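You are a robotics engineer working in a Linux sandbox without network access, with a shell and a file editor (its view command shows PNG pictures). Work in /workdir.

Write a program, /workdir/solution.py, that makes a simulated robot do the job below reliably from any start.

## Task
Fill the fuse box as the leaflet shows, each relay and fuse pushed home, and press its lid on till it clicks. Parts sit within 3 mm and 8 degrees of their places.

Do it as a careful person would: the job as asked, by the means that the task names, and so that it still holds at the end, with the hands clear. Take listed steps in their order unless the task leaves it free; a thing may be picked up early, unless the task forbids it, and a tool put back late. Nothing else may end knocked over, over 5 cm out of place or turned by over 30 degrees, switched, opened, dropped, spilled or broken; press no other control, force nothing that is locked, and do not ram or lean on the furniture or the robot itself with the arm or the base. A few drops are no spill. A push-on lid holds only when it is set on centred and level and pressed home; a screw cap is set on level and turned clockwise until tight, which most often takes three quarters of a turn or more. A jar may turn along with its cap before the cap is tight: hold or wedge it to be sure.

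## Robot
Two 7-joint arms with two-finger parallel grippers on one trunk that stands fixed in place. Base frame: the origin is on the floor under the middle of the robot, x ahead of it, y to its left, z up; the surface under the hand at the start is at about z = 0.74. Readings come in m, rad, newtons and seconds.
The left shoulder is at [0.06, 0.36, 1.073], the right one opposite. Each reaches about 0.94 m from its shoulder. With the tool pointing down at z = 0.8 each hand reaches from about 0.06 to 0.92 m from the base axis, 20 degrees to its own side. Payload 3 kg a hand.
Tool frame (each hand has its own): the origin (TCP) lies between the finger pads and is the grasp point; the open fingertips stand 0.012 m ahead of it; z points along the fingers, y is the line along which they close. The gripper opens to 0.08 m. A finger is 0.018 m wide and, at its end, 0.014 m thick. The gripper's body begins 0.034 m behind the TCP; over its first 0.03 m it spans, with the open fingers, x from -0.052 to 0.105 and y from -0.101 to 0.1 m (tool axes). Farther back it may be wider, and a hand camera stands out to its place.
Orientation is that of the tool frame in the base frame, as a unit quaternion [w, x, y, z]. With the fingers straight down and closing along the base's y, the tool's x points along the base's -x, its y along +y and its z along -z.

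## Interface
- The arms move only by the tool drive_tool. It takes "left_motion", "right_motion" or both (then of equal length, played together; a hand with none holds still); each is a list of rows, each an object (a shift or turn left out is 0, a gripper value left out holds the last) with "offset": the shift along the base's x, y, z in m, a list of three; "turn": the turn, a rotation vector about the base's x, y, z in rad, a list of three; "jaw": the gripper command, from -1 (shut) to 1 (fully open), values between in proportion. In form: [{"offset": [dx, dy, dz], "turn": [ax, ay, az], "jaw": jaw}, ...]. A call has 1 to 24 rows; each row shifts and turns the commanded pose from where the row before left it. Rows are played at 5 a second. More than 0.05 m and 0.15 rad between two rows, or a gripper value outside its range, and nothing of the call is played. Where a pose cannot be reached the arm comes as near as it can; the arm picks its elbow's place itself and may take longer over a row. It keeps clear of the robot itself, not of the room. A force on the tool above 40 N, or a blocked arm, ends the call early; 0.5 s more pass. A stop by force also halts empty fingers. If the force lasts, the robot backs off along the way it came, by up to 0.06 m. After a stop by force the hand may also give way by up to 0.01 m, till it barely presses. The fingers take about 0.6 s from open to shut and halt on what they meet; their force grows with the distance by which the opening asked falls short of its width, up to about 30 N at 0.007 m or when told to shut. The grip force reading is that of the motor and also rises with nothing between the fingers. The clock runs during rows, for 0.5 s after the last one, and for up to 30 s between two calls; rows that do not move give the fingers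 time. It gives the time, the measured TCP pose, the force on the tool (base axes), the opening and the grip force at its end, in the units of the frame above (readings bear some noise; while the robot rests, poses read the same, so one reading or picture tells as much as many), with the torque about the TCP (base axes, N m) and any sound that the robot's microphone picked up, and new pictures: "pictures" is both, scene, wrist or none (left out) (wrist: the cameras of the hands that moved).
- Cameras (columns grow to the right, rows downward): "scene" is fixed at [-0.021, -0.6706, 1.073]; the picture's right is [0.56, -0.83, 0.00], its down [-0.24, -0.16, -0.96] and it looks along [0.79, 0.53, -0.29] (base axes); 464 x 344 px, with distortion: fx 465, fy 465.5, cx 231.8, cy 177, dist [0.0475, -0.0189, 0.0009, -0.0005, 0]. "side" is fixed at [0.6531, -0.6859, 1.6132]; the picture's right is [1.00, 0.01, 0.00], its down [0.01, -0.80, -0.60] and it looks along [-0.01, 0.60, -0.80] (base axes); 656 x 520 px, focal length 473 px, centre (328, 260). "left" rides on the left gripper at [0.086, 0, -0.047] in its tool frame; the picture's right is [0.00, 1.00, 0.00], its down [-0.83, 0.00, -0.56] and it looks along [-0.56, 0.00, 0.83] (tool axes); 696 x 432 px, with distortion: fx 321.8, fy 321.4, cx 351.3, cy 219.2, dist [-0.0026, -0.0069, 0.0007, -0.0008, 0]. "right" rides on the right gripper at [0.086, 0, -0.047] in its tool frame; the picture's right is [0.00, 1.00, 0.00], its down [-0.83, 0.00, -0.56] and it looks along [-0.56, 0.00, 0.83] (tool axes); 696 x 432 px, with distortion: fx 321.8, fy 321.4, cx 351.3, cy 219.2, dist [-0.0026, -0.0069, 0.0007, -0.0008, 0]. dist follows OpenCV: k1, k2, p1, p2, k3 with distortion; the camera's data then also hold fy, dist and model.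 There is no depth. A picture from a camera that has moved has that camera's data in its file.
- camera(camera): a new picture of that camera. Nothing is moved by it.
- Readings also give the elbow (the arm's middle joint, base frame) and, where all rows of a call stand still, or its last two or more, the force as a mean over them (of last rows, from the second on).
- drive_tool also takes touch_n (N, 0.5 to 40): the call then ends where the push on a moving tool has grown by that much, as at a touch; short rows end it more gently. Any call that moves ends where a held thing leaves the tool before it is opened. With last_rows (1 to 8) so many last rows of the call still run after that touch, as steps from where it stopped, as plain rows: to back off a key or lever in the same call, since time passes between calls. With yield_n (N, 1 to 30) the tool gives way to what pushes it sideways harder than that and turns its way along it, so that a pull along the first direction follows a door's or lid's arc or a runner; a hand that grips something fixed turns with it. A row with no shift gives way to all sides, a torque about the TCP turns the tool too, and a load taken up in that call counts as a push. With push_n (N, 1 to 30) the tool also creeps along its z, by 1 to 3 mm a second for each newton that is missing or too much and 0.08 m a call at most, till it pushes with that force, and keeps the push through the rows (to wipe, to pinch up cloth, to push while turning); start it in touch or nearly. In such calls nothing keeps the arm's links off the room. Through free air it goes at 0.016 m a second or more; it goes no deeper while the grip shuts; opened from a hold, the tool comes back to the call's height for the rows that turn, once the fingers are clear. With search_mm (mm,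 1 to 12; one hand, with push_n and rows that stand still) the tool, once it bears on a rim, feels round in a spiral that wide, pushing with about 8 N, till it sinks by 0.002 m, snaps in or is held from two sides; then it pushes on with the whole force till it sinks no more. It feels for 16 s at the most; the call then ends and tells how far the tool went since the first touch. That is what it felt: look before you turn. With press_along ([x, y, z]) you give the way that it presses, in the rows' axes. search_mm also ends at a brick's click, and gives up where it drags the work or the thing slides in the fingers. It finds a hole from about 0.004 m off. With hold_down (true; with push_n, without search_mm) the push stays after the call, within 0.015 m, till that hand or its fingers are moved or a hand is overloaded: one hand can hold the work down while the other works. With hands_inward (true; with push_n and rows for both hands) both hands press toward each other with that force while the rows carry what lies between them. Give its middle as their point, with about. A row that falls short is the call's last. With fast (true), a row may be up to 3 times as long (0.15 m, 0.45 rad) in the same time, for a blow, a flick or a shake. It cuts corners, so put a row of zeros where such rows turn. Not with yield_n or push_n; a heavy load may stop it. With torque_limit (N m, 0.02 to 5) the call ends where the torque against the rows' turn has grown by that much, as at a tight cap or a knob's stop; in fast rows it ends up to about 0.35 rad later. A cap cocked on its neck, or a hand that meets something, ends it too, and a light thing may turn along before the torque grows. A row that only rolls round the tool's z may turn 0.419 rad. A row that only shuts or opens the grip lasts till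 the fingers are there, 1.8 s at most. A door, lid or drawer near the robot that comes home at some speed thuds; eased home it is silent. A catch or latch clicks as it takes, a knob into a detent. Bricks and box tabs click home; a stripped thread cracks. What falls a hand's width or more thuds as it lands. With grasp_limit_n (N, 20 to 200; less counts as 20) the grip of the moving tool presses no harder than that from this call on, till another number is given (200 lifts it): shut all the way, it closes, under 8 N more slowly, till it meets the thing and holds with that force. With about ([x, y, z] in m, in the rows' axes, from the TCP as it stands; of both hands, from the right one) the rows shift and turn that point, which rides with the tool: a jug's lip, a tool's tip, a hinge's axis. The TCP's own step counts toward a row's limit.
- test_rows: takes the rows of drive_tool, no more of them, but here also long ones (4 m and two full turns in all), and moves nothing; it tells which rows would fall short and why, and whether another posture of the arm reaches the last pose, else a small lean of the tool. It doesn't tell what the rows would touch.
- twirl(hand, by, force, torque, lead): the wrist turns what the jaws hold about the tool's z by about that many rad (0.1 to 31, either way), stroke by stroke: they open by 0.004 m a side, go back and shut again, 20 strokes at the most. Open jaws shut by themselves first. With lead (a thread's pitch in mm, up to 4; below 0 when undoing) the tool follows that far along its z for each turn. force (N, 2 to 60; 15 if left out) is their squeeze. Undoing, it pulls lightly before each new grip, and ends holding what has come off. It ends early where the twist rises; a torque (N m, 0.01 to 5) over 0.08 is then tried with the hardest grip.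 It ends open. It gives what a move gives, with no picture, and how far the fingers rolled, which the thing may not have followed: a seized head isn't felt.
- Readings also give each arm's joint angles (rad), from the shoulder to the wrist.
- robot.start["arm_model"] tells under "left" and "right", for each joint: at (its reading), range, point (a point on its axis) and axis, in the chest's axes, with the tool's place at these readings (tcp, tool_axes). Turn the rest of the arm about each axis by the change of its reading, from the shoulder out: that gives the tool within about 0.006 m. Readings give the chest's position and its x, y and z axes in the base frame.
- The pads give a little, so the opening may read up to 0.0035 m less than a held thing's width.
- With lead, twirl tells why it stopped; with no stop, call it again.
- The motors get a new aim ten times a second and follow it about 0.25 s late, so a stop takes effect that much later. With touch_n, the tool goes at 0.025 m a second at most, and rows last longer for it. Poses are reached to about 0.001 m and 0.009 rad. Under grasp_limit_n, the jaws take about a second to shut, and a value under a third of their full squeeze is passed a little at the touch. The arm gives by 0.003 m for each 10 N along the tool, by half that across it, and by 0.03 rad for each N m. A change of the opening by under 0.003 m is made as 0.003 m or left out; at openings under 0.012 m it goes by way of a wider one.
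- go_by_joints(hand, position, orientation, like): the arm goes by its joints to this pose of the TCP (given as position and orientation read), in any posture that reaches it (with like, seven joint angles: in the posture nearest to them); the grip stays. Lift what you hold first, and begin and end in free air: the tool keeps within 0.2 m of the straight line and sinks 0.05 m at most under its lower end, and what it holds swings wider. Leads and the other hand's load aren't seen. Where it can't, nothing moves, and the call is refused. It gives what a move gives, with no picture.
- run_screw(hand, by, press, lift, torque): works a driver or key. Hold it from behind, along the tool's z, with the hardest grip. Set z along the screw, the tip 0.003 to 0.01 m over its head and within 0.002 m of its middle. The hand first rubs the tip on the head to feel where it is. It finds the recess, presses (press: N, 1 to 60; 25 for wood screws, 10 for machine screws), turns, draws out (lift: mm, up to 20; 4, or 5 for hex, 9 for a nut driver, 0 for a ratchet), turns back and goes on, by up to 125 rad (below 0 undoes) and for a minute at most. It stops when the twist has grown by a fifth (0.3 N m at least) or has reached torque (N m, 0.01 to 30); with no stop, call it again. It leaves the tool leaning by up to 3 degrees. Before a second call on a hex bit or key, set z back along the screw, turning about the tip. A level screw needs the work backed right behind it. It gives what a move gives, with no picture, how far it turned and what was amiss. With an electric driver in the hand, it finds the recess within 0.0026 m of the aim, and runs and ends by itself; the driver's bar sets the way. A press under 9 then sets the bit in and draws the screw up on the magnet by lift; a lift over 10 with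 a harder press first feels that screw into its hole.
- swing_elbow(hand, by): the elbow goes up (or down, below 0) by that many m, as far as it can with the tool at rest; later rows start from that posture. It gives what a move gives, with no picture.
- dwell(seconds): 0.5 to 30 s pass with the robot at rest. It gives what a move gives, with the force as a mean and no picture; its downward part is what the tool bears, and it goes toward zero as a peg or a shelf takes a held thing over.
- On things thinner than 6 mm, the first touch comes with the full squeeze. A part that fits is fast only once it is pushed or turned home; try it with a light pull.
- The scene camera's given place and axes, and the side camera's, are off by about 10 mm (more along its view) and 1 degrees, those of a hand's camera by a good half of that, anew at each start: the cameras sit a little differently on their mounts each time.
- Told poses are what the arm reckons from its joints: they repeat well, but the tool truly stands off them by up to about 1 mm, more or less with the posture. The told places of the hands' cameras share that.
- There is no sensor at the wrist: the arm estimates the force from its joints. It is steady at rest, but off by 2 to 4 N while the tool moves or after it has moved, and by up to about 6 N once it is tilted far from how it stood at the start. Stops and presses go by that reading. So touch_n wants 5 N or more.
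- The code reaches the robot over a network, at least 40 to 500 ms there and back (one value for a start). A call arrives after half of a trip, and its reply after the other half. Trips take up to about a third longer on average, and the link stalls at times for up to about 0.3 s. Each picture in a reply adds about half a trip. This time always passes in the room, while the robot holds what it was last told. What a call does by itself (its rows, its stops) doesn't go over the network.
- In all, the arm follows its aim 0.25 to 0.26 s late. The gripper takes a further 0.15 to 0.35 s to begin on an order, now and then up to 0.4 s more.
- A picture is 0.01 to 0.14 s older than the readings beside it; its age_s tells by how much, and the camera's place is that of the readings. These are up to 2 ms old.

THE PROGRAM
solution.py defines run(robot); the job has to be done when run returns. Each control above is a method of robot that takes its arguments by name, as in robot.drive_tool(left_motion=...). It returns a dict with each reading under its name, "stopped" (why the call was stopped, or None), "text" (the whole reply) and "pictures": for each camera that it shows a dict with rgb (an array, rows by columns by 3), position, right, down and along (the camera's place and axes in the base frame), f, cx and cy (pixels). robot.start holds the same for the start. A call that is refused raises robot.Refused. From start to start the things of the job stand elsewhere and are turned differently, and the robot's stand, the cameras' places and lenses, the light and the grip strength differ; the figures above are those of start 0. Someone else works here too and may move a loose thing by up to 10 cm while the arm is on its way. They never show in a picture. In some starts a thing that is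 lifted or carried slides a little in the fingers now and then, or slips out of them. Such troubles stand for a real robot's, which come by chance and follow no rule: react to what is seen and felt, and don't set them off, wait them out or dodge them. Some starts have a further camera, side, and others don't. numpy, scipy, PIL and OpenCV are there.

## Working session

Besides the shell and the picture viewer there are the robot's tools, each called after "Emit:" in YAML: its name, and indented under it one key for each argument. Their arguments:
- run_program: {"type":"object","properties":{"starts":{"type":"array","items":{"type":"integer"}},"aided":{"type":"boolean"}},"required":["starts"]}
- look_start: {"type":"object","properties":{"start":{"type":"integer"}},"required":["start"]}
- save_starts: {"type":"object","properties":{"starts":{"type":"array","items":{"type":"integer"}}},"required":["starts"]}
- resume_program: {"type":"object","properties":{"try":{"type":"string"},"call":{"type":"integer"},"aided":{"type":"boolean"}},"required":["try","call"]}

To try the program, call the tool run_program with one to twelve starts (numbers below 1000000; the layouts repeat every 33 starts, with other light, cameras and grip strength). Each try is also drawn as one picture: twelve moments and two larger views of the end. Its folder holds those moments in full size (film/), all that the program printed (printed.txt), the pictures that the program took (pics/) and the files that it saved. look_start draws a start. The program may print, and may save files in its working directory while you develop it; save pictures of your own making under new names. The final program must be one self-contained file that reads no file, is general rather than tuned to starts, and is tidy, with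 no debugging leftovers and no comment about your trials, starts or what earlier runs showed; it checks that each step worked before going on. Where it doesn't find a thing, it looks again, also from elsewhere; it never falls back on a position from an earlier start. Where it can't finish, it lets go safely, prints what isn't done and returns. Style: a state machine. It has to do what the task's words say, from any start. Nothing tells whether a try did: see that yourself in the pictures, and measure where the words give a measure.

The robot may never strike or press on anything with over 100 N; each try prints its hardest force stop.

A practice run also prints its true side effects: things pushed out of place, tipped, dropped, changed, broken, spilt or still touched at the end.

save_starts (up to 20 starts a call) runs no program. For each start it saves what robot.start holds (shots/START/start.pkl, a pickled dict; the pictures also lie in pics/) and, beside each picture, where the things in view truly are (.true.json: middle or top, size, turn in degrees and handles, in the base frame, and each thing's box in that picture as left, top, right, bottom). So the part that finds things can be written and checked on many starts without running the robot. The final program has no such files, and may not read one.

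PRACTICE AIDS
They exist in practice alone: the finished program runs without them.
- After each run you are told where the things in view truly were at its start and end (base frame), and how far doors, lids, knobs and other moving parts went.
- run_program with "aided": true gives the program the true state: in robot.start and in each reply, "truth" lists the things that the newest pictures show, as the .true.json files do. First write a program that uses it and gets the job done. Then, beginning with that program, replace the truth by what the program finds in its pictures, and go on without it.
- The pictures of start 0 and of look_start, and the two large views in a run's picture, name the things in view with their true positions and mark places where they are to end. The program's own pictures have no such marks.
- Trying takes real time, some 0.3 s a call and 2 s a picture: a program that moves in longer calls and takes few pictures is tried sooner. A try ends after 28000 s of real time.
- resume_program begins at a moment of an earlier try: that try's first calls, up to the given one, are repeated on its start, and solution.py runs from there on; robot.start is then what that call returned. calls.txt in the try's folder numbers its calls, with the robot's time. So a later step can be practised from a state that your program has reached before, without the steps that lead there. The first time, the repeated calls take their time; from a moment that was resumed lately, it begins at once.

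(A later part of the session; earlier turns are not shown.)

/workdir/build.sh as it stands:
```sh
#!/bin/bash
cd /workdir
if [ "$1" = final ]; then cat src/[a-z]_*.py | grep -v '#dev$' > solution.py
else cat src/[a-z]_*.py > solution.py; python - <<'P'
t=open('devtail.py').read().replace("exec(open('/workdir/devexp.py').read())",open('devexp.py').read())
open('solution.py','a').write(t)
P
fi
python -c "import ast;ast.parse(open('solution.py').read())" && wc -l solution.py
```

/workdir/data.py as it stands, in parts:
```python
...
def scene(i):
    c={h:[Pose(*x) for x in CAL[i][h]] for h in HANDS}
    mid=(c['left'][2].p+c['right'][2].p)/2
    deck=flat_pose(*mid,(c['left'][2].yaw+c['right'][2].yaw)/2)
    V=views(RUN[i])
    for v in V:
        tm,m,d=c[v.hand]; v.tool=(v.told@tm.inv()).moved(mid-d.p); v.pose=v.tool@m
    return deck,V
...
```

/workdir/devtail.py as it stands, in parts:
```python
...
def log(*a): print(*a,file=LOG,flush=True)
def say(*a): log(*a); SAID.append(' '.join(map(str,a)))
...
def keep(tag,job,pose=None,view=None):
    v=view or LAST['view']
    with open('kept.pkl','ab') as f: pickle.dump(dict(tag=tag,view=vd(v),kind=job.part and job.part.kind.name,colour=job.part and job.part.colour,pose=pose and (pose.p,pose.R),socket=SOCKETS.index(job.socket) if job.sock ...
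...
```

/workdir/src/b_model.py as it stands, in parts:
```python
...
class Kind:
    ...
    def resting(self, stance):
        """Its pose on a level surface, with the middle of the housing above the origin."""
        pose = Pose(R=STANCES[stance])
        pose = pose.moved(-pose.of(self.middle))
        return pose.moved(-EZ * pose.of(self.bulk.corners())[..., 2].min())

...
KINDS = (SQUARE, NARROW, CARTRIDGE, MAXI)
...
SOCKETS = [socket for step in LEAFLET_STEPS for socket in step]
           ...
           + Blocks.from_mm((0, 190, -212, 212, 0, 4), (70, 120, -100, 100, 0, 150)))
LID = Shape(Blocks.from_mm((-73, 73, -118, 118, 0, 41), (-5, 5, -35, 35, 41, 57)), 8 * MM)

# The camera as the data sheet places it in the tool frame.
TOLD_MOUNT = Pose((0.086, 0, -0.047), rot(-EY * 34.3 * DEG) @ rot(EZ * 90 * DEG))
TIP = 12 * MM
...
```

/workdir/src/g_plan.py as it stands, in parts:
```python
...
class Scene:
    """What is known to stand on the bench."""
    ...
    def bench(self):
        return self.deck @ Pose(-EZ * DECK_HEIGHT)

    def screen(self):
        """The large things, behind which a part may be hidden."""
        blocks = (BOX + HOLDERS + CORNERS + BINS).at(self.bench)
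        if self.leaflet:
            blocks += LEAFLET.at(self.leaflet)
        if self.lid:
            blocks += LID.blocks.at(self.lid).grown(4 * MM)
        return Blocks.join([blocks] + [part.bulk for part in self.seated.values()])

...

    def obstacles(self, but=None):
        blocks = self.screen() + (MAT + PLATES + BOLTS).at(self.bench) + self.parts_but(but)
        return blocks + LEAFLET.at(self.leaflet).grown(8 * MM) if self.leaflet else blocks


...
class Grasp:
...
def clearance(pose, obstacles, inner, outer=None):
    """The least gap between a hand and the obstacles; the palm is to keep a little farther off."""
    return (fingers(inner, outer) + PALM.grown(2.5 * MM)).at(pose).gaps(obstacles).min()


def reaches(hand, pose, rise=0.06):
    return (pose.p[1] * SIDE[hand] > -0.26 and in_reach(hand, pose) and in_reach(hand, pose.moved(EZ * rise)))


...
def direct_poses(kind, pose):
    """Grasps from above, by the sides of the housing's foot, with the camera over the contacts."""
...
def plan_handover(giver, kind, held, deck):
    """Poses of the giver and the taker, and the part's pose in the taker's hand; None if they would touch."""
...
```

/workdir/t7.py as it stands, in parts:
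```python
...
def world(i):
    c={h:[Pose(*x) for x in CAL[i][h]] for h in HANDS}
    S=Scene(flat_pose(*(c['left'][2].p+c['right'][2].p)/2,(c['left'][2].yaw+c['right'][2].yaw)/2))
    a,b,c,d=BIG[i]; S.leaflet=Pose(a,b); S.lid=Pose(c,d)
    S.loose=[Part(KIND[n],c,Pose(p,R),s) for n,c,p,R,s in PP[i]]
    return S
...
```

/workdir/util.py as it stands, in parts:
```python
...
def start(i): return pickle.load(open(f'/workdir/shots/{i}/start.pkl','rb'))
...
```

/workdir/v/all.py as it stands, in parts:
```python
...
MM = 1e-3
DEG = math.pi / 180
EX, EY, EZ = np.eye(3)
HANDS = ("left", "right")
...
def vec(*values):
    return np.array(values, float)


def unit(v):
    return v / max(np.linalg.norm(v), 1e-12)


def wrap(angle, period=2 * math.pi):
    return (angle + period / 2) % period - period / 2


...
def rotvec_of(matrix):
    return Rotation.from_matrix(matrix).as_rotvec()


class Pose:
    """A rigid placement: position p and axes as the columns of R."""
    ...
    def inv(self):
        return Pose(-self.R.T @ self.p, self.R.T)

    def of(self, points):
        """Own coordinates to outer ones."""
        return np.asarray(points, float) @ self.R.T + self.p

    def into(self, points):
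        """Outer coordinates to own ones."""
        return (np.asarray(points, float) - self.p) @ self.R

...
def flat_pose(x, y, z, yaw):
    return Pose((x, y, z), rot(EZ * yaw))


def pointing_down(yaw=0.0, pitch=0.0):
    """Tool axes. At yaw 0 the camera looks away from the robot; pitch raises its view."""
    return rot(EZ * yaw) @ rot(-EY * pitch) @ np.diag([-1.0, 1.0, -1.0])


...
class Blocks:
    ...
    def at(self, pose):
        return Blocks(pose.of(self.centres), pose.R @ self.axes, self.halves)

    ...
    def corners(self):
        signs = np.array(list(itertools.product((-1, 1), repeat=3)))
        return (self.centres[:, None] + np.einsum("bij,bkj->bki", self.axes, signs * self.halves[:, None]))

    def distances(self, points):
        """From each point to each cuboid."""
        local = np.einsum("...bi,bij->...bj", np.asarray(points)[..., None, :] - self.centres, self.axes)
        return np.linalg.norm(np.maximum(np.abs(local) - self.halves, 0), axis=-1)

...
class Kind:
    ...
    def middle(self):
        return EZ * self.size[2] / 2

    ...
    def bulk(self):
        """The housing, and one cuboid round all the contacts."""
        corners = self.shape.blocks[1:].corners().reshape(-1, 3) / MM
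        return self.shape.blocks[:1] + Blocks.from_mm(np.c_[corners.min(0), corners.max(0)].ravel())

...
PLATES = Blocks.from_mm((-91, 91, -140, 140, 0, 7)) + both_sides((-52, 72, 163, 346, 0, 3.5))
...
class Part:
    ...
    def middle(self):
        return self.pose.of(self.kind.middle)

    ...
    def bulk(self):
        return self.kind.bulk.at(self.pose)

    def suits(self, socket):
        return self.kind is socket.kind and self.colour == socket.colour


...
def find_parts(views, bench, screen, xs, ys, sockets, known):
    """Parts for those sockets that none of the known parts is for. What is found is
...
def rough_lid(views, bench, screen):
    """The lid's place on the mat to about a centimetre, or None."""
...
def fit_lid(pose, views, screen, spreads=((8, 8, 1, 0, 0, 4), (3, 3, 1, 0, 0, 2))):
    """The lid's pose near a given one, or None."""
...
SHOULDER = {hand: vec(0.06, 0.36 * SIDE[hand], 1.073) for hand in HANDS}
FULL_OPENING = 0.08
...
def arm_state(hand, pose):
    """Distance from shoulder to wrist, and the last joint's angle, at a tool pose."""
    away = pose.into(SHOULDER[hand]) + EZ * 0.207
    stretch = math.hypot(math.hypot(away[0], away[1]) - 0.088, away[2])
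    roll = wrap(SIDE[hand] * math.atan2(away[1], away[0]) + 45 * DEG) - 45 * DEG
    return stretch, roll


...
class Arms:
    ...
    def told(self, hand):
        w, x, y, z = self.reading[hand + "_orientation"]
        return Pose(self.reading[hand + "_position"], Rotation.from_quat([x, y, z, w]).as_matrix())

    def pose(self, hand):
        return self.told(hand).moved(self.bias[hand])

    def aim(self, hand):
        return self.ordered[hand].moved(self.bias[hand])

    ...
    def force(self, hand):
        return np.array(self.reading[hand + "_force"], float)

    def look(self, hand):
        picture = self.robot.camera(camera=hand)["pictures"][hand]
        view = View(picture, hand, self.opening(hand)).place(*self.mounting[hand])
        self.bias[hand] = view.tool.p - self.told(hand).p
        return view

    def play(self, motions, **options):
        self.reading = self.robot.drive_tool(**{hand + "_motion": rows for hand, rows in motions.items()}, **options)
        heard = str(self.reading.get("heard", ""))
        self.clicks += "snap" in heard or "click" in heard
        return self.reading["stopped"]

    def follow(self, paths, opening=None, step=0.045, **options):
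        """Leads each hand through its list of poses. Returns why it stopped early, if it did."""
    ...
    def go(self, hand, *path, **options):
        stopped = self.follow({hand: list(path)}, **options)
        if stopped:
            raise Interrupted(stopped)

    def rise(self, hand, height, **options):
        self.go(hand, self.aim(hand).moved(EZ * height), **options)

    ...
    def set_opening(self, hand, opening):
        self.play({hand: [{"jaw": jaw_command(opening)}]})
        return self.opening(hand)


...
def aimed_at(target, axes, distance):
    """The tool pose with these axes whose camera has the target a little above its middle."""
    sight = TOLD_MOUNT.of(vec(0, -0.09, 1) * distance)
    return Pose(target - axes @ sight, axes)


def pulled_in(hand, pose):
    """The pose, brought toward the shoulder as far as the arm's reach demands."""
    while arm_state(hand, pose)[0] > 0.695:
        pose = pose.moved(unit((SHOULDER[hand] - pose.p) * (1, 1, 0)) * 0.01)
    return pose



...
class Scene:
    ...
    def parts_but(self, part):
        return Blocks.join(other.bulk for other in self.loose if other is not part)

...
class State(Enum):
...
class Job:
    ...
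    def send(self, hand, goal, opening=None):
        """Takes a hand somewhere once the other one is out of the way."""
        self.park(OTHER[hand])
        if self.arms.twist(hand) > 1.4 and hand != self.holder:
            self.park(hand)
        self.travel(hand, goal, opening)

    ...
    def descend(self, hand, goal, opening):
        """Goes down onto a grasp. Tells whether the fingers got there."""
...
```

View /workdir/v/a.png

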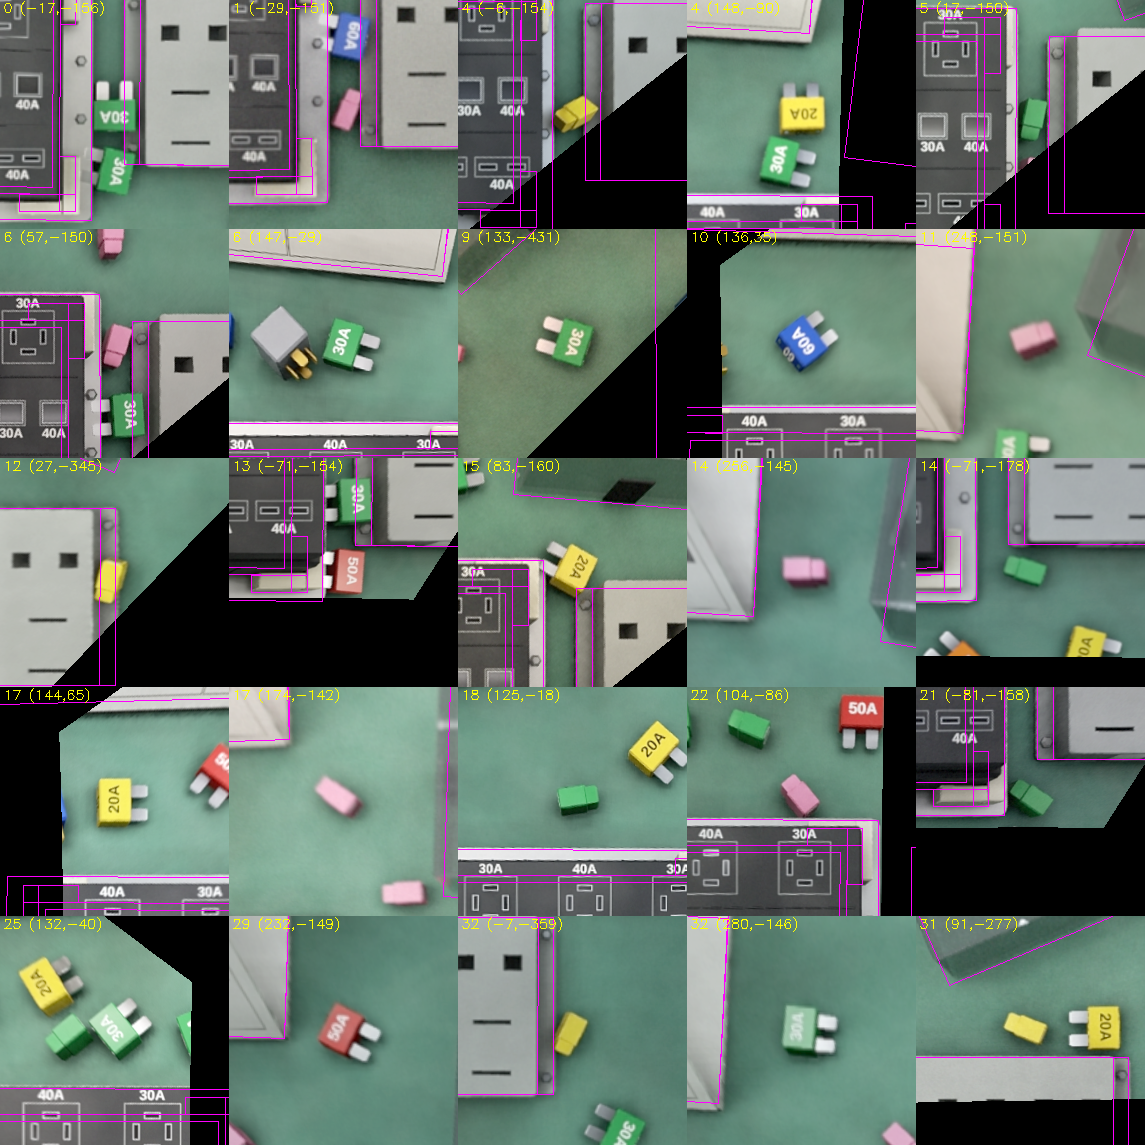

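```bash
cd /workdir && export OMP_NUM_THREADS=1 OPENBLAS_NUM_THREADS=1 && cat >> src/g_plan.py <<'E'


def lid_grips():
    """Grasps of the lid's handle in the lid's frame, each as (cost, tool pose, width)."""
    for turn, pitch, roll in itertools.product(range(0, 360, 90), range(-52, 45, 4), (0,)):
        sunk = TIP * math.cos(pitch * DEG) + 9 * MM * abs(math.sin(pitch * DEG))
        grip = Pose(EZ * (LID_TOP + 2.5 * MM + sunk), pointing_down(turn * DEG, pitch * DEG))
        width = 2 * np.abs(grip.R[:, 1]) @ LID.blocks.halves[1]
        yield abs(pitch) / 10 + 4 * (width > 0.03), grip, width


def plan_lid(scene):
    """A grasp of the lid, and the tool pose at which that grasp seats it on the box; or None."""
    obstacles = Scene.obstacles(scene, lid=False) + LID.blocks.at(scene.lid)
    for cost, grip, width in sorted(lid_grips(), key=lambda item: item[0]):
        take, opening = scene.lid @ grip, min(width + 16 * MM, FULL_OPENING)
        for hand, turn in itertools.product(HANDS, (0, math.pi)):
            give = scene.bench @ flat_pose(0, 0, LID_SEAT, turn) @ grip
            if (reaches(hand, take, 0.1) and reaches(hand, give, 0.07)
                    and clearance(take, obstacles, width + 2 * MM, opening) > 0.5 * MM
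                    and clearance(give, scene.obstacles(lid=False), width, opening) > 2 * MM):
                return Grasp(hand, take, width, opening, True, cost), give
    return None
E
python - <<'E'
import re
s=open('src/g_plan.py').read()
s=s.replace("def screen(self):","def screen(self, lid=True):").replace("        if self.lid:\n","        if self.lid and lid:\n")
s=s.replace("def obstacles(self, but=None):\n        blocks = self.screen()","def obstacles(self, but=None, lid=True):\n        blocks = self.screen(lid)")
s=s.replace("Scene.obstacles(scene, lid=False)","scene.obstacles(lid=False)")
open('src/g_plan.py','w').write(s)
s=open('src/b_model.py').read()
s=s.replace("(-5, 5, -35, 35, 41, 57)), 8 * MM)\n","(-5, 5, -35, 35, 41, 57)), 8 * MM)\nLID_TOP, HANDLE_TOP, LID_SEAT = 41 * MM, 57 * MM, 38 * MM\n")
open('src/b_model.py','w').write(s)
E
cat > t14.py <<'E'
from t7 import *
for i in range(33):
    S=world(i); S.loose=[]; S.seated={so:Part(so.kind,so.colour,S.deck@so.place,1) for so in SOCKETS}
    r=plan_lid(S)
    print(i,S.lid.p[:2],'%.0f'%(S.lid.yaw/DEG),r and (r[0].hand,'w%.0f'%(r[0].width/MM),'lean %.0f'%(math.asin(r[0].pose.R[2,0])/DEG),np.array(arm_state(r[0].hand,r[0].pose))/(1,DEG),np.array(arm_state(r[0].hand,r[1]))/(1,DEG)))
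S=world(0)
for k in KINDS:
  for st in ('x up','y up'):
    P=S.bench@flat_pose(-.2,0,0,0)@k.resting(st)
    _,g,w,_=next(direct_poses(k,P)); held=g.inv()@P
    print(k.name,st,[ (lambda r: r and (r[2].p[2]/MM).round(1))(plan_handover(h,k,held,S.deck)) for h in HANDS])
E
python t14.py
```

```text
0 [ 0.933 -0.347] -71 None
1 [ 0.931 -0.182] 41 None
2 [ 0.858 -0.326] -9 ('right', 'w10', 'lean -24', array([  0.704, -87.856]), array([  0.534, -71.958]))
3 [ 0.858 -0.372] -83 ('right', 'w10', 'lean -4', array([ 0.7  , -7.586]), array([  0.515, -60.845]))
4 [ 0.865 -0.261] 83 ('right', 'w10', 'lean 48', array([   0.631, -149.256]), array([  0.665, -56.242]))
5 [ 0.808 -0.299] -71 ('right', 'w10', 'lean 0', array([  0.666, -14.021]), array([  0.523, -59.314]))
6 [ 0.887 -0.248] 85 ('right', 'w10', 'lean 16', array([   0.701, -164.959]), array([  0.585, -51.935]))
7 [ 0.833 -0.246] 36 ('right', 'w10', 'lean 0', array([   0.696, -117.147]), array([  0.579, -51.994]))
8 [ 0.898 -0.203] 74 ('right', 'w10', 'lean -24', array([ 0.705, 32.84 ]), array([  0.605, -60.632]))
9 [ 0.944 -0.38 ] -48 None
10 [ 0.957 -0.312] -67 None
11 [ 0.855 -0.432] -20 ('right', 'w10', 'lean -12', array([  0.705, -79.447]), array([  0.482, -68.599]))
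12 [ 0.824 -0.421] 67 ('right', 'w10', 'lean 0', array([   0.682, -161.933]), array([  0.499, -63.571]))
13 [ 0.843 -0.396] -78 ('right', 'w10', 'lean 0', array([  0.699, -14.578]), array([  0.523, -59.304]))
14 [ 0.85  -0.333] -9 ('right', 'w10', 'lean -4', array([  0.703, -80.571]), array([  0.542, -56.951]))
15 [ 0.839 -0.156] 85 ('right', 'w10', 'lean 8', array([   0.696, -159.446]), array([  0.598, -50.122]))
16 [ 0.899 -0.336] -77 ('right', 'w10', 'lean -20', array([  0.696, -14.159]), array([  0.559, -65.846]))
17 [ 0.866 -0.287] -2 ('right', 'w70', 'lean -8', array([0.698, 7.241]), array([ 0.637, 35.128]))
18 [ 0.934 -0.363] 7 ('right', 'w70', 'lean -36', array([  0.7  , -11.369]), array([ 0.504, 35.376]))
19 [ 0.858 -0.418] -86 ('right', 'w10', 'lean -4', array([ 0.702, -8.259]), array([  0.516, -60.743]))
20 [ 0.841 -0.216] 81 ('right', 'w10', 'lean 4', array([   0.697, -159.561]), array([  0.62 , -47.807]))
21 [ 0.958 -0.39 ] 18 None
22 [ 0.955 -0.283] -26 None
23 [ 0.849 -0.286] -50 ('right', 'w10', 'lean -4', array([  0.696, -35.784]), array([  0.571, -53.097]))
24 [ 0.915 -0.438] -45 ('right', 'w70', 'lean -36', array([ 0.702, 55.587]), array([ 0.46 , 38.586]))
25 [ 0.843 -0.366] 21 ('right', 'w10', 'lean 0', array([   0.698, -110.916]), array([  0.567, -61.565]))
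26 [ 0.867 -0.235] -11 ('right', 'w70', 'lean -12', array([ 0.695, 21.722]), array([ 0.618, 41.833]))
27 [ 0.882 -0.427] 60 ('right', 'w10', 'lean 12', array([   0.705, -152.316]), array([  0.52 , -59.889]))
28 [ 0.885 -0.332] -34 ('right', 'w10', 'lean -24', array([  0.701, -64.119]), array([  0.555, -67.905]))
29 [ 0.789 -0.262] 87 ('right', 'w10', 'lean 0', array([   0.651, -169.477]), array([  0.579, -51.988]))
30 [ 0.863 -0.413] 76 ('right', 'w10', 'lean 8', array([   0.694, -168.874]), array([  0.512, -61.01 ]))
31 [ 0.826 -0.353] 23 ('right', 'w10', 'lean 0', array([   0.681, -112.746]), array([  0.522, -59.417]))
32 [ 0.81  -0.338] -91 ('right', 'w70', 'lean 0', array([ 0.666, 92.925]), array([ 0.579, 38.004]))
square relay x up [np.float64(24.0), np.float64(24.0)]
square relay y up [np.float64(24.0), np.float64(24.0)]
narrow relay x up [np.float64(25.5), np.float64(25.5)]
narrow relay y up [np.float64(25.5), np.float64(25.5)]
cartridge fuse x up [np.float64(21.5), np.float64(21.5)]
cartridge fuse y up [np.float64(21.5), np.float64(21.5)]
maxi fuse x up [np.float64(21.5), np.float64(21.5)]
maxi fuse y up [np.float64(23.0), np.float64(23.0)]
```

```bash
cd /workdir && export OMP_NUM_THREADS=1 OPENBLAS_NUM_THREADS=1 && python - <<'E'
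import util
s=util.start(0); print([j['range'] for j in s['arm_model']['right']['joints']] if 'joints' in s['arm_model']['right'] else s['arm_model']['right'])
print(s.keys())
E
cat > devexp.py <<'E'
def checkpoint(job,state):
    if state is State.CHOOSE: experiment(job); raise RuntimeError('end')
def press_drag(job,hand,a,b,n):
    A=job.arms
    job.send(hand,a.moved(EZ*.06),0.0)
    A.go(hand,a.moved(EZ*.008))
    st=A.follow({hand:[a.moved(-EZ*.006)]},step=.002,touch_n=5)
    log('touch',(A.pose(hand).p-a.p)/MM,st)
    b=b.moved(EZ*(A.pose(hand).p[2]-a.p[2]))
    A.play({hand:[{}]*3},push_n=n); A.ordered[hand]=A.told(hand)
    st=A.follow({hand:[b]},step=.005,push_n=n)
    log('drag',(A.pose(hand).p-b.p)/MM,st,A.reading['text'][:300])
    A.rise(hand,.06)
def experiment(job):
    S,A=job.scene,job.arms
    done=set()
    for part in S.loose:
        if part.kind in done: continue
        top=part.middle+EZ*(part.bulk[:1].corners()[...,2].max()-part.middle[2])
        hand=min(HANDS,key=lambda h:np.linalg.norm(top-SHOULDER[h]))
        a=Pose(top+EZ*TIP,pointing_down(0)); b=Pose(a.p+vec(0,.04,0),pointing_down(30*DEG))
        O=S.obstacles(part)
        moved=b@a.inv()@part.pose
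        if not(reaches(hand,a) and reaches(hand,b) and clearance(a,O,0.)>.003 and clearance(b,O,0.)>.003 and O[O.corners()[...,2].max(1)>S.bench.p[2]+.001].distances(np.linspace(top,top+vec(0,.04,0),4)).min()>.025): continue
        n=(4,8)[len(done)%2]; done.add(part.kind)
        press_drag(job,hand,a,b,n)
        A.set_opening(hand,.08); v=A.look(hand)
        new=find_parts([v],S.bench,S.screen()+S.parts_but(part),(S.bench.into(top)[0]-.04,S.bench.into(top)[0]+.04),(S.bench.into(top)[1]-.03,S.bench.into(top)[1]+.08),[s for s in SOCKETS if part.suits(s)][:1],[])
        say('DRAG',part.kind.name,n,[((q.middle-part.middle)/MM,rotvec_of(q.pose.R@part.pose.R.T)/DEG) for q in new])
        if new: part.pose=new[0].pose
    hand='right'
    def lid_look():
        vs=[]
        for yaw,pitch in((0,0),(40,-10)):
            job.send(hand,pulled_in(hand,aimed_at(S.lid.of(EZ*.04),pointing_down(yaw*DEG,pitch*DEG),.27)),.08); vs.append(A.look(hand))
        r=rough_lid(vs,S.bench,S.screen(False)+PLATES.at(S.bench)); new=r and fit_lid(r,vs,S.screen(False))
        say('LID',new and (new.p-S.lid.p)/MM,new and wrap(new.yaw-S.lid.yaw,math.pi)/DEG)
        if new: S.lid=new
        for v in vs: keep('lid',job,S.lid,v)
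    lid_look()
    if not plan_lid(S):
        pts=S.lid.of([(x,y,LID_TOP) for x in(-.055,0,.055) for y in(-.1,-.05,.05,.1)])
        p=min(pts,key=lambda p:np.linalg.norm(p-SHOULDER[hand])); way=unit((p-S.lid.p)*(1,1,0))
        a=Pose(p+EZ*TIP,pointing_down(0,10*DEG)); press_drag(job,hand,a,a.moved(way*.04),8); lid_look()
    r=plan_lid(S)
    if not r: return
    g,give=r; hand=g.hand
    job.send(hand,g.pose.moved(EZ*.06),g.opening); v=A.look(hand); keep('lid',job,S.lid,v)
    L=S.lid; S.lid=None
    say('arr',job.descend(hand,g.pose,g.opening),A.set_opening(hand,0),g.width)
    held=A.pose(hand).inv()@L; v=A.look(hand); keep('lid',job,L,v)
    held=g.pose.inv()@L
    home=give@held
    A.rise(hand,.01); A.rise(hand,.10,step=.02); v=A.look(hand); keep('lid',job,A.pose(hand)@held,v)
    A.go(hand,give.moved(EZ*.075),step=.03)
    v=A.look(hand); keep('lid',job,A.pose(hand)@held,v)
    A.go(hand,give.moved(EZ*.02),step=.01)
    drift=A.pose(hand).p-A.aim(hand).p; v=A.look(hand); keep('lid',job,A.pose(hand)@held,v)
    tgt=give.moved(-drift*(1,1,0))
    for d in range(16,-14,-3):
        st=A.follow({hand:[tgt.moved(EZ*d*MM)]},step=.0015)
        log('  push',d,(A.pose(hand).p-give.p)/MM,A.force(hand),A.reading.get('heard'))
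        if st or A.force(hand)[2]>30: break
    v=A.look(hand); keep('lid',job,home,v)
    A.go(hand,A.pose(hand)); A.set_opening(hand,g.opening); A.rise(hand,.06); say('clicks',A.clicks)
    a=Pose(home.of(EZ*(HANDLE_TOP+TIP)),pointing_down(0))
    A.go(hand,a.moved(EZ*.05),opening=0.); A.go(hand,a.moved(EZ*.012))
    for d in range(8,-16,-3):
        st=A.follow({hand:[a.moved(EZ*d*MM)]},step=.0015)
        log('  press',d,(A.pose(hand).p-a.p)/MM,A.force(hand),A.reading.get('heard'))
        if st or A.force(hand)[2]>30: break
    A.rise(hand,.1); v=A.look(hand); keep('lid',job,home,v); say('clicks',A.clicks)
E
./build.sh
```

```text
{'at': [0.20403, -0.21782, 0.12305, 2.36265, 0.03194, 0.99484, 0.30892], 'range': [[-2.86234, 2.86234], [-1.72788, 1.72788], [-2.86234, 2.86234], [0.10472, 3.03687], [-2.86234, 2.86234], [-0.57596, 3.12414], [-3.64774, 2.07694]], 'point': [[0.06, -0.36, 0.0], [0.06, -0.36, 0.0], [-0.0069, -0.3738, 0.3085], [0.0694, -0.3477, 0.3262], [0.4185, -0.2343, 0.1864], [0.4185, -0.2343, 0.1864], [0.5024, -0.2077, 0.0795]], 'axis': [[0.0, 0.0, 1.0], [-0.2027, 0.9792, 0.0], [-0.2116, -0.0438, 0.9764], [-0.3184, 0.9476, -0.0265], [0.7997, 0.2535, -0.5442], [-0.302, 0.9533, 0.0003], [0.0004, 0.0004, -1.0]], 'slides': [False, False, False, False, False, False, False], 'tcp': [0.5024, -0.2077, -0.0205], 'tool_axes': [[-1.0, 0.0022, -0.0004], [0.0022, 1.0, 0.0004], [0.0004, 0.0004, -1.0]]}
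dict_keys(['stopped', 'text', 'clock', 'left_position', 'left_orientation', 'left_force', 'left_torque', 'left_gripper_width', 'left_grasp_force', 'left_joint angles', 'left_elbow', 'right_position', 'right_orientation', 'right_force', 'right_torque', 'right_gripper_width', 'right_grasp_force', 'right_joint angles', 'right_elbow', 'chest position', 'chest axes', 'pictures', 'arm_model'])
1759 solution.py
```

Emit:
run_program:
  starts: [5,9,18,28]

```text
start 5: the program ran to its end; ended at 207 s after 114 calls; force stops 1, the hardest at 40 N; side effects: none; picture: runs/013_start5/film.png
truly, at the start (base frame, m): square relay middle [0.462, 0.307, 0.754], turned -42.0 degrees; square relay middle [0.753, -0.002, 0.754], turned -175.0 degrees; square relay middle [0.722, 0.128, 0.754], turned 14.0 degrees; square relay middle [0.454, -0.04, 0.754], turned 17.0 degrees; narrow relay middle [0.753, 0.185, 0.748], turned -157.0 degrees; narrow relay middle [0.41, 0.06, 0.748], turned -117.0 degrees; narrow relay middle [0.481, 0.03, 0.752], turned 3.0 degrees; cartridge fuse middle [0.441, -0.096, 0.746], turned 37.0 degrees; cartridge fuse middle [0.598, -0.199, 0.746], turned -171.0 degrees; cartridge fuse middle [0.743, -0.066, 0.746], turned -17.0 degrees; cartridge fuse middle [0.557, -0.198, 0.747], turned -99.0 degrees; cartridge fuse middle [0.485, -0.438, 0.746], turned 26.0 degrees; maxi fuse middle [0.655, -0.459, 0.744], turned -92.0 degrees; maxi fuse middle [0.455, -0.371, 0.744], turned 99.0 degrees; maxi fuse middle [0.465, -0.21, 0.744], turned -130.0 degrees; maxi fuse middle [0.411, -0.183, 0.744], turned 0.0 degrees
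truly, at the end (base frame, m): square relay middle [0.462, 0.307, 0.754], turned -42.0 degrees; square relay middle [0.753, -0.002, 0.754], turned -175.0 degrees; square relay middle [0.722, 0.128, 0.754], turned 14.0 degrees; square relay middle [0.455, -0.004, 0.754], turned 41.0 degrees; narrow relay middle [0.757, 0.222, 0.748], turned -129.0 degrees; narrow relay middle [0.41, 0.06, 0.748], turned -117.0 degrees; narrow relay middle [0.481, 0.03, 0.752], turned 3.0 degrees; cartridge fuse middle [0.441, -0.096, 0.746], turned 37.0 degrees; cartridge fuse middle [0.598, -0.199, 0.746], turned -171.0 degrees; cartridge fuse middle [0.743, -0.066, 0.746], turned -17.0 degrees; cartridge fuse middle [0.557, -0.198, 0.747], turned -99.0 degrees; cartridge fuse middle [0.485, -0.438, 0.746], turned 26.0 degrees; maxi fuse middle [0.655, -0.459, 0.744], turned -92.0 degrees; maxi fuse middle [0.455, -0.371, 0.744], turned 99.0 degrees; maxi fuse middle [0.465, -0.21, 0.744], turned -130.0 degrees; maxi fuse middle [0.411, -0.155, 0.744], turned 20.0 degrees
seated 0 snaps 1 clock 206.4 real 270 ['DRAG maxi fuse 4 [(array([-0.175, 24.1, 0.0]), array([0.0, 0.0, 20.0]))]', 'DRAG narrow relay 8 [(array([2.1, 34.8, 0.0]), array([0.0, 0.0, 28.0]))]', 'DRAG square relay 4 [(array([0.887, 33.3, 0.0]), array([0.0, 0.0, 24.1]))]', 'LID [0.219 0.308 -0.436] -0.16236607309674886', 'arr True 0.0116 0.010000000000000004', 'clicks 1', 'clicks 1', 'Traceback (most recent call last):\n  File "solution.py", line 1757, in run\n    try: job.run()\n         ~~~~~~~^^\n  File "solution.py", line 1365, in run\n    checkpoint(self, state)  #dev\n    ~~~~~~~~~~^^^^^^^^^^^^^\n  File "solution.py", line 1683, in checkpoint\n    if state is State.CHOOSE: experiment(job); raise RuntimeError(\'end\')\n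                                               ^^^^^^^^^^^^^^^^^^^^^^^^^\nRuntimeError: end\n']

start 9: the program ran to its end; ended at 244 s after 132 calls; force stops 1, the hardest at 40 N; side effects: none; picture: runs/013_start9/film.png
truly, at the start (base frame, m): square relay middle [0.535, 0.147, 0.754], turned 104.0 degrees; square relay middle [0.792, 0.185, 0.754], turned 99.0 degrees; square relay middle [0.596, 0.373, 0.754], turned 68.0 degrees; square relay middle [0.715, 0.357, 0.754], turned -146.0 degrees; narrow relay middle [0.784, 0.101, 0.748], turned 65.0 degrees; narrow relay middle [0.561, 0.245, 0.748], turned 38.0 degrees; narrow relay middle [0.465, 0.149, 0.748], turned 114.0 degrees; cartridge fuse middle [0.555, -0.405, 0.746], turned -96.0 degrees; cartridge fuse middle [0.489, 0.031, 0.746], turned -33.0 degrees; cartridge fuse middle [0.513, -0.36, 0.746], turned -5.0 degrees; cartridge fuse middle [0.764, -0.391, 0.746], turned -102.0 degrees; cartridge fuse middle [0.758, -0.281, 0.746], turned 67.0 degrees; maxi fuse middle [0.63, -0.2, 0.749], turned -107.0 degrees; maxi fuse middle [0.812, -0.062, 0.744], turned -122.0 degrees; maxi fuse middle [0.771, -0.476, 0.744], turned 72.0 degrees; maxi fuse middle [0.537, -0.277, 0.744], turned -31.0 degrees
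truly, at the end (base frame, m): square relay middle [0.535, 0.147, 0.754], turned 104.0 degrees; square relay middle [0.79, 0.222, 0.754], turned 129.0 degrees; square relay middle [0.596, 0.373, 0.754], turned 68.0 degrees; square relay middle [0.715, 0.357, 0.754], turned -146.0 degrees; narrow relay middle [0.789, 0.13, 0.748], turned 87.0 degrees; narrow relay middle [0.561, 0.245, 0.748], turned 38.0 degrees; narrow relay middle [0.465, 0.149, 0.748], turned 114.0 degrees; cartridge fuse middle [0.555, -0.405, 0.746], turned -96.0 degrees; cartridge fuse middle [0.489, 0.031, 0.746], turned -33.0 degrees; cartridge fuse middle [0.513, -0.36, 0.746], turned -5.0 degrees; cartridge fuse middle [0.768, -0.356, 0.746], turned -76.0 degrees; cartridge fuse middle [0.758, -0.281, 0.746], turned 67.0 degrees; maxi fuse middle [0.63, -0.2, 0.749], turned -107.0 degrees; maxi fuse middle [0.812, -0.062, 0.744], turned -122.0 degrees; maxi fuse middle [0.771, -0.476, 0.744], turned 72.0 degrees; maxi fuse middle [0.541, -0.239, 0.744], turned -6.0 degrees
seated 0 snaps 1 clock 243.2 real 309 ['DRAG cartridge fuse 4 [(array([1.441, 34.2, 0.0]), array([0.0, 0.0, 25.6]))]', 'DRAG maxi fuse 8 [(array([1.430, 35.0, 0.0]), array([0.0, 0.0, 25.6]))]', 'DRAG narrow relay 4 [(array([4.4, 30.5, 0.0]), array([0.0, 0.0, 23.2]))]', 'DRAG square relay 8 [(array([-0.929, 37.3, 0.0]), array([0.0, 0.0, 27.5]))]', 'LID [-0.301 -0.047 0.360] 0.15753267409434385', 'LID [-28.9 -6.7 -0.752] 0.6816603241044454', 'arr True 0.0697 0.07', 'clicks 1', 'clicks 1', 'Traceback (most recent call last):\n  File "solution.py", line 1757, in run\n    try: job.run()\n         ~~~~~~~^^\n  File "solution.py", line 1365, in run\n    checkpoint(self, state)  #dev\n    ~~~~~~~~~~^^^^^^^^^^^^^\n  File "solution.py",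 line 1683, in checkpoint\n    if state is State.CHOOSE: experiment(job); raise RuntimeError(\'end\')\n                                               ^^^^^^^^^^^^^^^^^^^^^^^^^\nRuntimeError: end\n']

start 18: the program ran to its end; ended at 224 s after 114 calls; force stops 0; side effects: none; picture: runs/013_start18/film.png
truly, at the start (base frame, m): square relay middle [0.781, 0.144, 0.754], turned 109.0 degrees; square relay middle [0.718, 0.299, 0.754], turned -178.0 degrees; square relay middle [0.545, 0.035, 0.754], turned -47.0 degrees; square relay middle [0.578, 0.093, 0.754], turned -1.0 degrees; narrow relay middle [0.786, 0.269, 0.748], turned 1.0 degrees; narrow relay middle [0.8, 0.076, 0.748], turned 32.0 degrees; narrow relay middle [0.666, 0.045, 0.755], turned -142.0 degrees; cartridge fuse middle [0.528, -0.205, 0.746], turned 155.0 degrees; cartridge fuse middle [0.811, -0.122, 0.746], turned -81.0 degrees; cartridge fuse middle [0.572, -0.298, 0.746], turned -123.0 degrees; cartridge fuse middle [0.708, -0.252, 0.747], turned -89.0 degrees; cartridge fuse middle [0.574, -0.138, 0.746], turned -87.0 degrees; maxi fuse middle [0.453, -0.17, 0.744], turned -3.0 degrees; maxi fuse middle [0.843, -0.179, 0.744], turned -132.0 degrees; maxi fuse middle [0.508, -0.451, 0.744], turned 147.0 degrees; maxi fuse middle [0.565, -0.352, 0.744], turned 170.0 degrees
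truly, at the end (base frame, m): square relay middle [0.78, 0.18, 0.754], turned 138.0 degrees; square relay middle [0.718, 0.299, 0.754], turned -178.0 degrees; square relay middle [0.545, 0.035, 0.754], turned -47.0 degrees; square relay middle [0.578, 0.093, 0.754], turned -1.0 degrees; narrow relay middle [0.786, 0.269, 0.748], turned 1.0 degrees; narrow relay middle [0.8, 0.076, 0.748], turned 32.0 degrees; narrow relay middle [0.666, 0.045, 0.755], turned -142.0 degrees; cartridge fuse middle [0.531, -0.17, 0.746], turned -178.0 degrees; cartridge fuse middle [0.811, -0.122, 0.746], turned -81.0 degrees; cartridge fuse middle [0.572, -0.298, 0.746], turned -123.0 degrees; cartridge fuse middle [0.708, -0.252, 0.747], turned -89.0 degrees; cartridge fuse middle [0.574, -0.138, 0.746], turned -87.0 degrees; maxi fuse middle [0.455, -0.134, 0.744], turned 23.0 degrees; maxi fuse middle [0.843, -0.179, 0.744], turned -132.0 degrees; maxi fuse middle [0.508, -0.451, 0.744], turned 147.0 degrees; maxi fuse middle [0.565, -0.352, 0.744], turned 170.0 degrees
seated 0 snaps 1 clock 223.5 real 277 ['DRAG maxi fuse 4 [(array([1.9, 33.2, 0.0]), array([0.0, 0.0, 26.3]))]', 'DRAG cartridge fuse 8 [(array([2.7, 37.5, 0.0]), array([0.0, 0.0, 29.1]))]', 'DRAG square relay 4 [(array([2.1, 37.4, -1.6]), array([-3.1, -1.8, 25.6]))]', 'LID [-0.139 -0.206 0.316] 0.14212168960616778', 'arr True 0.0699 0.07', 'clicks 1', 'clicks 1', 'Traceback (most recent call last):\n  File "solution.py", line 1757, in run\n    try: job.run()\n         ~~~~~~~^^\n  File "solution.py", line 1365, in run\n    checkpoint(self, state)  #dev\n    ~~~~~~~~~~^^^^^^^^^^^^^\n  File "solution.py", line 1683, in checkpoint\n    if state is State.CHOOSE: experiment(job); raise RuntimeError(\'end\')\n                                               ^^^^^^^^^^^^^^^^^^^^^^^^^\nRuntimeError: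 end\n']

start 28: the program ran to its end; ended at 221 s after 121 calls; force stops 1, the hardest at 40 N; side effects: none; picture: runs/013_start28/film.png
truly, at the start (base frame, m): square relay middle [0.645, 0.425, 0.754], turned -19.0 degrees; square relay middle [0.634, 0.156, 0.761], turned 91.0 degrees; square relay middle [0.785, 0.149, 0.754], turned -136.0 degrees; square relay middle [0.558, 0.231, 0.754], turned -152.0 degrees; narrow relay middle [0.539, 0.151, 0.75], turned 178.0 degrees; narrow relay middle [0.795, 0.265, 0.748], turned -30.0 degrees; narrow relay middle [0.534, 0.356, 0.748], turned 77.0 degrees; cartridge fuse middle [0.515, -0.226, 0.746], turned 58.0 degrees; cartridge fuse middle [0.548, -0.172, 0.746], turned -141.0 degrees; cartridge fuse middle [0.757, -0.163, 0.746], turned 131.0 degrees; cartridge fuse middle [0.731, -0.247, 0.746], turned 94.0 degrees; cartridge fuse middle [0.7, -0.399, 0.746], turned 120.0 degrees; maxi fuse middle [0.577, -0.357, 0.747], turned -138.0 degrees; maxi fuse middle [0.495, -0.046, 0.744], turned 26.0 degrees; maxi fuse middle [0.793, 0.012, 0.744], turned 63.0 degrees; maxi fuse middle [0.793, -0.066, 0.744], turned -59.0 degrees
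truly, at the end (base frame, m): square relay middle [0.645, 0.425, 0.754], turned -19.0 degrees; square relay middle [0.634, 0.156, 0.761], turned 91.0 degrees; square relay middle [0.787, 0.186, 0.754], turned -106.0 degrees; square relay middle [0.558, 0.231, 0.754], turned -152.0 degrees; narrow relay middle [0.539, 0.151, 0.75], turned 178.0 degrees; narrow relay middle [0.795, 0.265, 0.748], turned -30.0 degrees; narrow relay middle [0.532, 0.455, 0.748], turned 76.0 degrees; cartridge fuse middle [0.515, -0.226, 0.746], turned 58.0 degrees; cartridge fuse middle [0.548, -0.172, 0.746], turned -141.0 degrees; cartridge fuse middle [0.758, -0.128, 0.746], turned 158.0 degrees; cartridge fuse middle [0.731, -0.247, 0.746], turned 94.0 degrees; cartridge fuse middle [0.7, -0.399, 0.746], turned 120.0 degrees; maxi fuse middle [0.577, -0.357, 0.747], turned -138.0 degrees; maxi fuse middle [0.494, -0.01, 0.744], turned 52.0 degrees; maxi fuse middle [0.793, 0.012, 0.744], turned 63.0 degrees; maxi fuse middle [0.793, -0.066, 0.744], turned -59.0 degrees
seated 0 snaps 1 clock 220.7 real 346 ['DRAG maxi fuse 4 [(array([0.223, 34.0, 0.0]), array([0.0, 0.0, 26.1]))]', 'DRAG cartridge fuse 8 [(array([1.8, 35.6, 0.0]), array([0.0, 0.0, 28.8]))]', 'DRAG narrow relay 4 []', 'DRAG square relay 8 [(array([0.902, 39.0, 0.0]), array([0.0, 0.0, 32.7]))]', 'LID [0.467 -0.100 0.870] -0.11998825092945045', 'arr True 0.0118 0.010000000000000004', 'clicks 1', 'clicks 1', 'Traceback (most recent call last):\n  File "solution.py", line 1757, in run\n    try: job.run()\n         ~~~~~~~^^\n  File "solution.py", line 1365, in run\n    checkpoint(self, state)  #dev\n    ~~~~~~~~~~^^^^^^^^^^^^^\n  File "solution.py", line 1683, in checkpoint\n    if state is State.CHOOSE: experiment(job);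 raise RuntimeError(\'end\')\n                                               ^^^^^^^^^^^^^^^^^^^^^^^^^\nRuntimeError: end\n']
```

```bash
cd /workdir && for s in 5 9 18 28; do echo start $s; grep -E "^  (push|press)|^touch|^drag" runs/013_start$s/log.txt | cut -c1-110; done; grep -A3 "^touch" runs/013_start5/log.txt | head -8 | cut -c1-600
```

```text
start 5
touch [0.048 1.6 0.067] stopped in row 8 (right hand): the force on the tool changed by as much as was asked; 
drag [-0.852 -10.4 -0.200] stopped in row 8 (right hand): the force on the tool passed its limit at 40 N (the 
touch [1.125 1.116 0.003] stopped in row 7 (left hand): the force on the tool changed by as much as was asked;
drag [0.525 -0.184 -0.100] None clock: 132.6
touch [0.684 -0.816 -0.079] stopped in row 6 (right hand): the force on the tool changed by as much as was ask
drag [0.084 -0.616 0.0] None clock: 150.3
  push 16 [0.761 0.343 13.7] [1.300 0.0 -1.400] None
  push 13 [1.361 -0.257 11.3] [0.200 -0.100 -0.600] None
  push 10 [1.161 -0.657 7.9] [0.700 -0.700 -0.700] None
  push 7 [1.061 -0.557 5.2] [0.900 -0.500 -0.600] None
  push 4 [1.361 -0.757 3.9] [-2.4 -3.7 5.3] None
  push 1 [1.361 -0.757 3.8] [-1.200 -4.3 9.9] None
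  push -2 [1.361 -0.757 3.8] [-3.3 -5.9 16.6] None
  push -5 [1.061 -0.957 2.8] [-5.5 -7.2 20.9] snap
  push -8 [1.161 -0.957 2.8] [-11.3 -9.4 28.8] None
  push -11 [1.161 -0.857 2.8] [-13.8 -11.4 35.1] None
  press 8 [-0.331 1.7 6.8] [0.700 -0.700 1.6] None
  press 5 [-0.331 1.8 6.0] [-0.500 -1.100 5.2] None
  press 2 [-0.331 1.9 6.0] [-2.8 -2.7 12.0] None
  press -1 [-0.331 1.9 6.0] [-5.3 -4.2 18.2] None
  press -4 [-0.331 1.9 6.0] [-7.4 -5.7 24.7] None
  press -7 [-0.331 1.9 6.0] [-9.8 -7.4 30.8] None
start 9
touch [-0.179 0.150 -0.275] stopped in row 8 (right hand): the force on the tool changed by as much as was ask
drag [-0.079 0.050 0.0] None clock: 118.1
touch [0.149 0.019 -0.135] stopped in row 6 (right hand): the force on the tool changed by as much as was aske
drag [-0.251 -0.081 -0.100] None clock: 130.8
touch [-2.4 1.5 0.169] stopped in row 8 (left hand): the force on the tool changed by as much as was asked; th
drag [-0.216 -0.153 -0.200] None clock: 149.0
touch [0.741 -0.160 0.323] stopped in row 7 (left hand): the force on the tool changed by as much as was asked
drag [1.041 -1.160 -0.100] None clock: 161.8
touch [-2.0 0.922 1.248] stopped in row 6 (right hand): the force on the tool changed by as much as was asked;
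drag [2.7 1.5 0.200] None clock: 185.1
  push 16 [-0.417 -0.410 15.0] [-2.3 -0.200 -1.100] None
  push 13 [0.083 -0.510 12.5] [-1.400 -3.7 0.300] None
  push 10 [0.183 -0.210 8.4] [0.200 -1.200 -0.800] None
  push 7 [-0.017 -0.310 6.1] [-2.8 0.200 1.000] None
  push 4 [0.183 -0.410 4.5] [-0.400 -1.6 2.2] None
  push 1 [-0.017 -0.110 4.4] [-2.7 -0.400 13.4] None
  push -2 [0.083 -0.010 4.3] [-2.9 -2.4 18.5] None
  push -5 [0.283 0.090 4.3] [-3.4 -2.8 23.1] None
  push -8 [0.183 -0.410 3.1] [-3.4 -5.5 31.9] snap
  press 8 [-0.092 -1.435 7.1] [-0.800 0.600 0.500] None
  press 5 [-0.192 -1.5 6.2] [-2.3 0.0 4.7] None
  press 2 [-0.192 -1.5 6.2] [-4.6 -1.300 10.7] None
  press -1 [-0.192 -1.435 6.2] [-6.8 -2.7 16.3] None
  press -4 [-0.192 -1.435 6.2] [-9.2 -3.9 22.1] None
  press -7 [-0.192 -1.435 6.2] [-11.7 -5.4 28.1] None
  press -10 [0.908 -1.235 6.2] [-2.8 -0.800 1.200] None
start 18
touch [1.5 0.758 0.001] stopped in row 7 (right hand): the force on the tool changed by as much as was asked; 
drag [0.813 0.158 -0.100] None clock: 123.2
touch [-1.379 1.082 0.014] stopped in row 7 (right hand): the force on the tool changed by as much as was aske
drag [0.421 -0.518 -0.200] None clock: 137.0
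touch [0.003 -0.668 -1.276] stopped in row 8 (left hand): the force on the tool changed by as much as was aske
drag [-0.197 -0.268 -0.100] None clock: 155.7
  push 16 [0.054 0.366 12.2] [-0.800 -1.8 -2.6] None
  push 13 [-0.646 0.366 9.2] [1.5 -3.5 -1.400] None
  push 10 [-0.446 0.566 6.1] [-1.400 -1.7 -0.900] None
  push 7 [-0.346 0.466 4.0] [-0.400 -0.600 -0.100] None
  push 4 [-0.346 0.466 3.7] [-1.9 -0.700 6.4] None
  push 1 [-0.346 0.566 3.6] [-2.9 -1.400 12.1] None
  push -2 [-0.346 0.666 3.6] [-4.2 -2.3 17.9] None
  push -5 [-0.646 0.366 2.7] [-7.7 -6.2 22.9] snap
  push -8 [-0.546 0.566 2.6] [-6.1 -1.100 27.8] None
  push -11 [-0.346 0.566 2.5] [-8.2 -4.4 34.7] None
  press 8 [-1.7 1.9 6.1] [-1.6 -0.400 4.4] None
  press 5 [-1.7 1.9 6.1] [-4.0 -1.400 10.0] None
  press 2 [-1.7 1.9 6.0] [-6.3 -2.3 15.7] None
  press -1 [-1.7 2.0 6.0] [-8.8 -3.4 21.4] None
  press -4 [-1.7 2.0 6.0] [-11.2 -4.4 27.0] None
  press -7 [-1.7 2.0 6.0] [-13.6 -5.4 32.7] None
start 28
touch [0.685 -0.318 0.101] stopped in row 7 (right hand): the force on the tool changed by as much as was aske
drag [-0.115 -0.218 -0.100] None clock: 117.8
touch [0.925 1.223 0.001] stopped in row 7 (right hand): the force on the tool changed by as much as was asked
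drag [-0.275 -0.777 -0.200] None clock: 130.9
touch [0.450 -0.858 -7.0] None
drag [-0.050 -16.8 -8.6] stopped in row 7 (left hand): the force on the tool passed its limit at 40 N (the rea
touch [1.434 -0.547 0.140] stopped in row 8 (left hand): the force on the tool changed by as much as was asked
drag [0.634 -2.0 0.200] None clock: 160.7
  push 16 [0.078 -0.492 11.5] [-0.800 0.300 1.6] None
  push 13 [0.778 -0.492 8.6] [-0.700 -0.900 0.900] None
  push 10 [0.078 -0.392 5.8] [0.400 -0.300 -0.300] None
  push 7 [0.378 -0.892 4.3] [-0.700 -0.400 2.6] None
  push 4 [0.478 -0.892 4.2] [-2.4 -0.700 9.0] None
  push 1 [0.578 -0.792 4.1] [-2.9 -2.4 14.9] None
  push -2 [0.678 -0.792 4.0] [-4.7 -3.2 20.8] None
  push -5 [0.478 -1.192 3.1] [-8.7 -5.4 24.9] snap
  push -8 [0.478 -1.192 3.0] [-11.6 -6.7 32.4] None
  press 8 [-1.371 1.426 6.5] [-3.0 0.400 7.8] None
  press 5 [-1.371 1.426 6.5] [-5.3 -1.000 13.4] None
  press 2 [-1.371 1.426 6.5] [-7.7 -2.6 18.9] None
  press -1 [-1.371 1.426 6.5] [-9.9 -4.2 24.6] None
  press -4 [-1.171 1.5 6.5] [-11.6 -5.6 29.9] None
  press -7 [-1.171 1.5 6.5] [-14.0 -7.3 35.5] None
touch [0.048 1.6 0.067] stopped in row 8 (right hand): the force on the tool changed by as much as was asked; the commanded pose now lies on the row's line, as far along as the tool got
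      #50 r 3 t112 [404.7 -179.9 761.6] F [0.400 0.500 3.5] w0.0 q [0.4, 0.3, 0.1, 2.7, -0.2, 0.1, 0.6]  
      #51 r 8 t115 [403.7 -152.0 761.4] F [0.400 -0.700 2.6] w0.0 q [0.4, 0.4, 0.1, 2.7, -0.3, 0.1, 0.4] stopped in row 8 (right hand): the force on the tool passed its limit at 40 N (the readings are from after the stop); the commanded pose is now the measured one 
drag [-0.852 -10.4 -0.200] stopped in row 8 (right hand): the force on the tool passed its limit at 40 N (the readings are from after the stop); the commanded pose is now the measured one clock: 114.8
--
touch [1.125 1.116 0.003] stopped in row 7 (left hand): the force on the tool changed by as much as was asked; the commanded pose now lies on the row's line, as far along as the tool got
      #59 l 3 t130 [751.6 192.2 768.1] F [0.0 -0.800 8.0] w0.0 q [0.3, 0.9, -0.1, 1.5, 0.1, 0.7, 0.2]  
      #60 l 8 t133 [750.8 231.0 768.0] F [1.300 -3.0 7.9] w0.0 q [0.3, 0.9, -0.2, 1.5, 0.2, 0.7, 0.6]  
```

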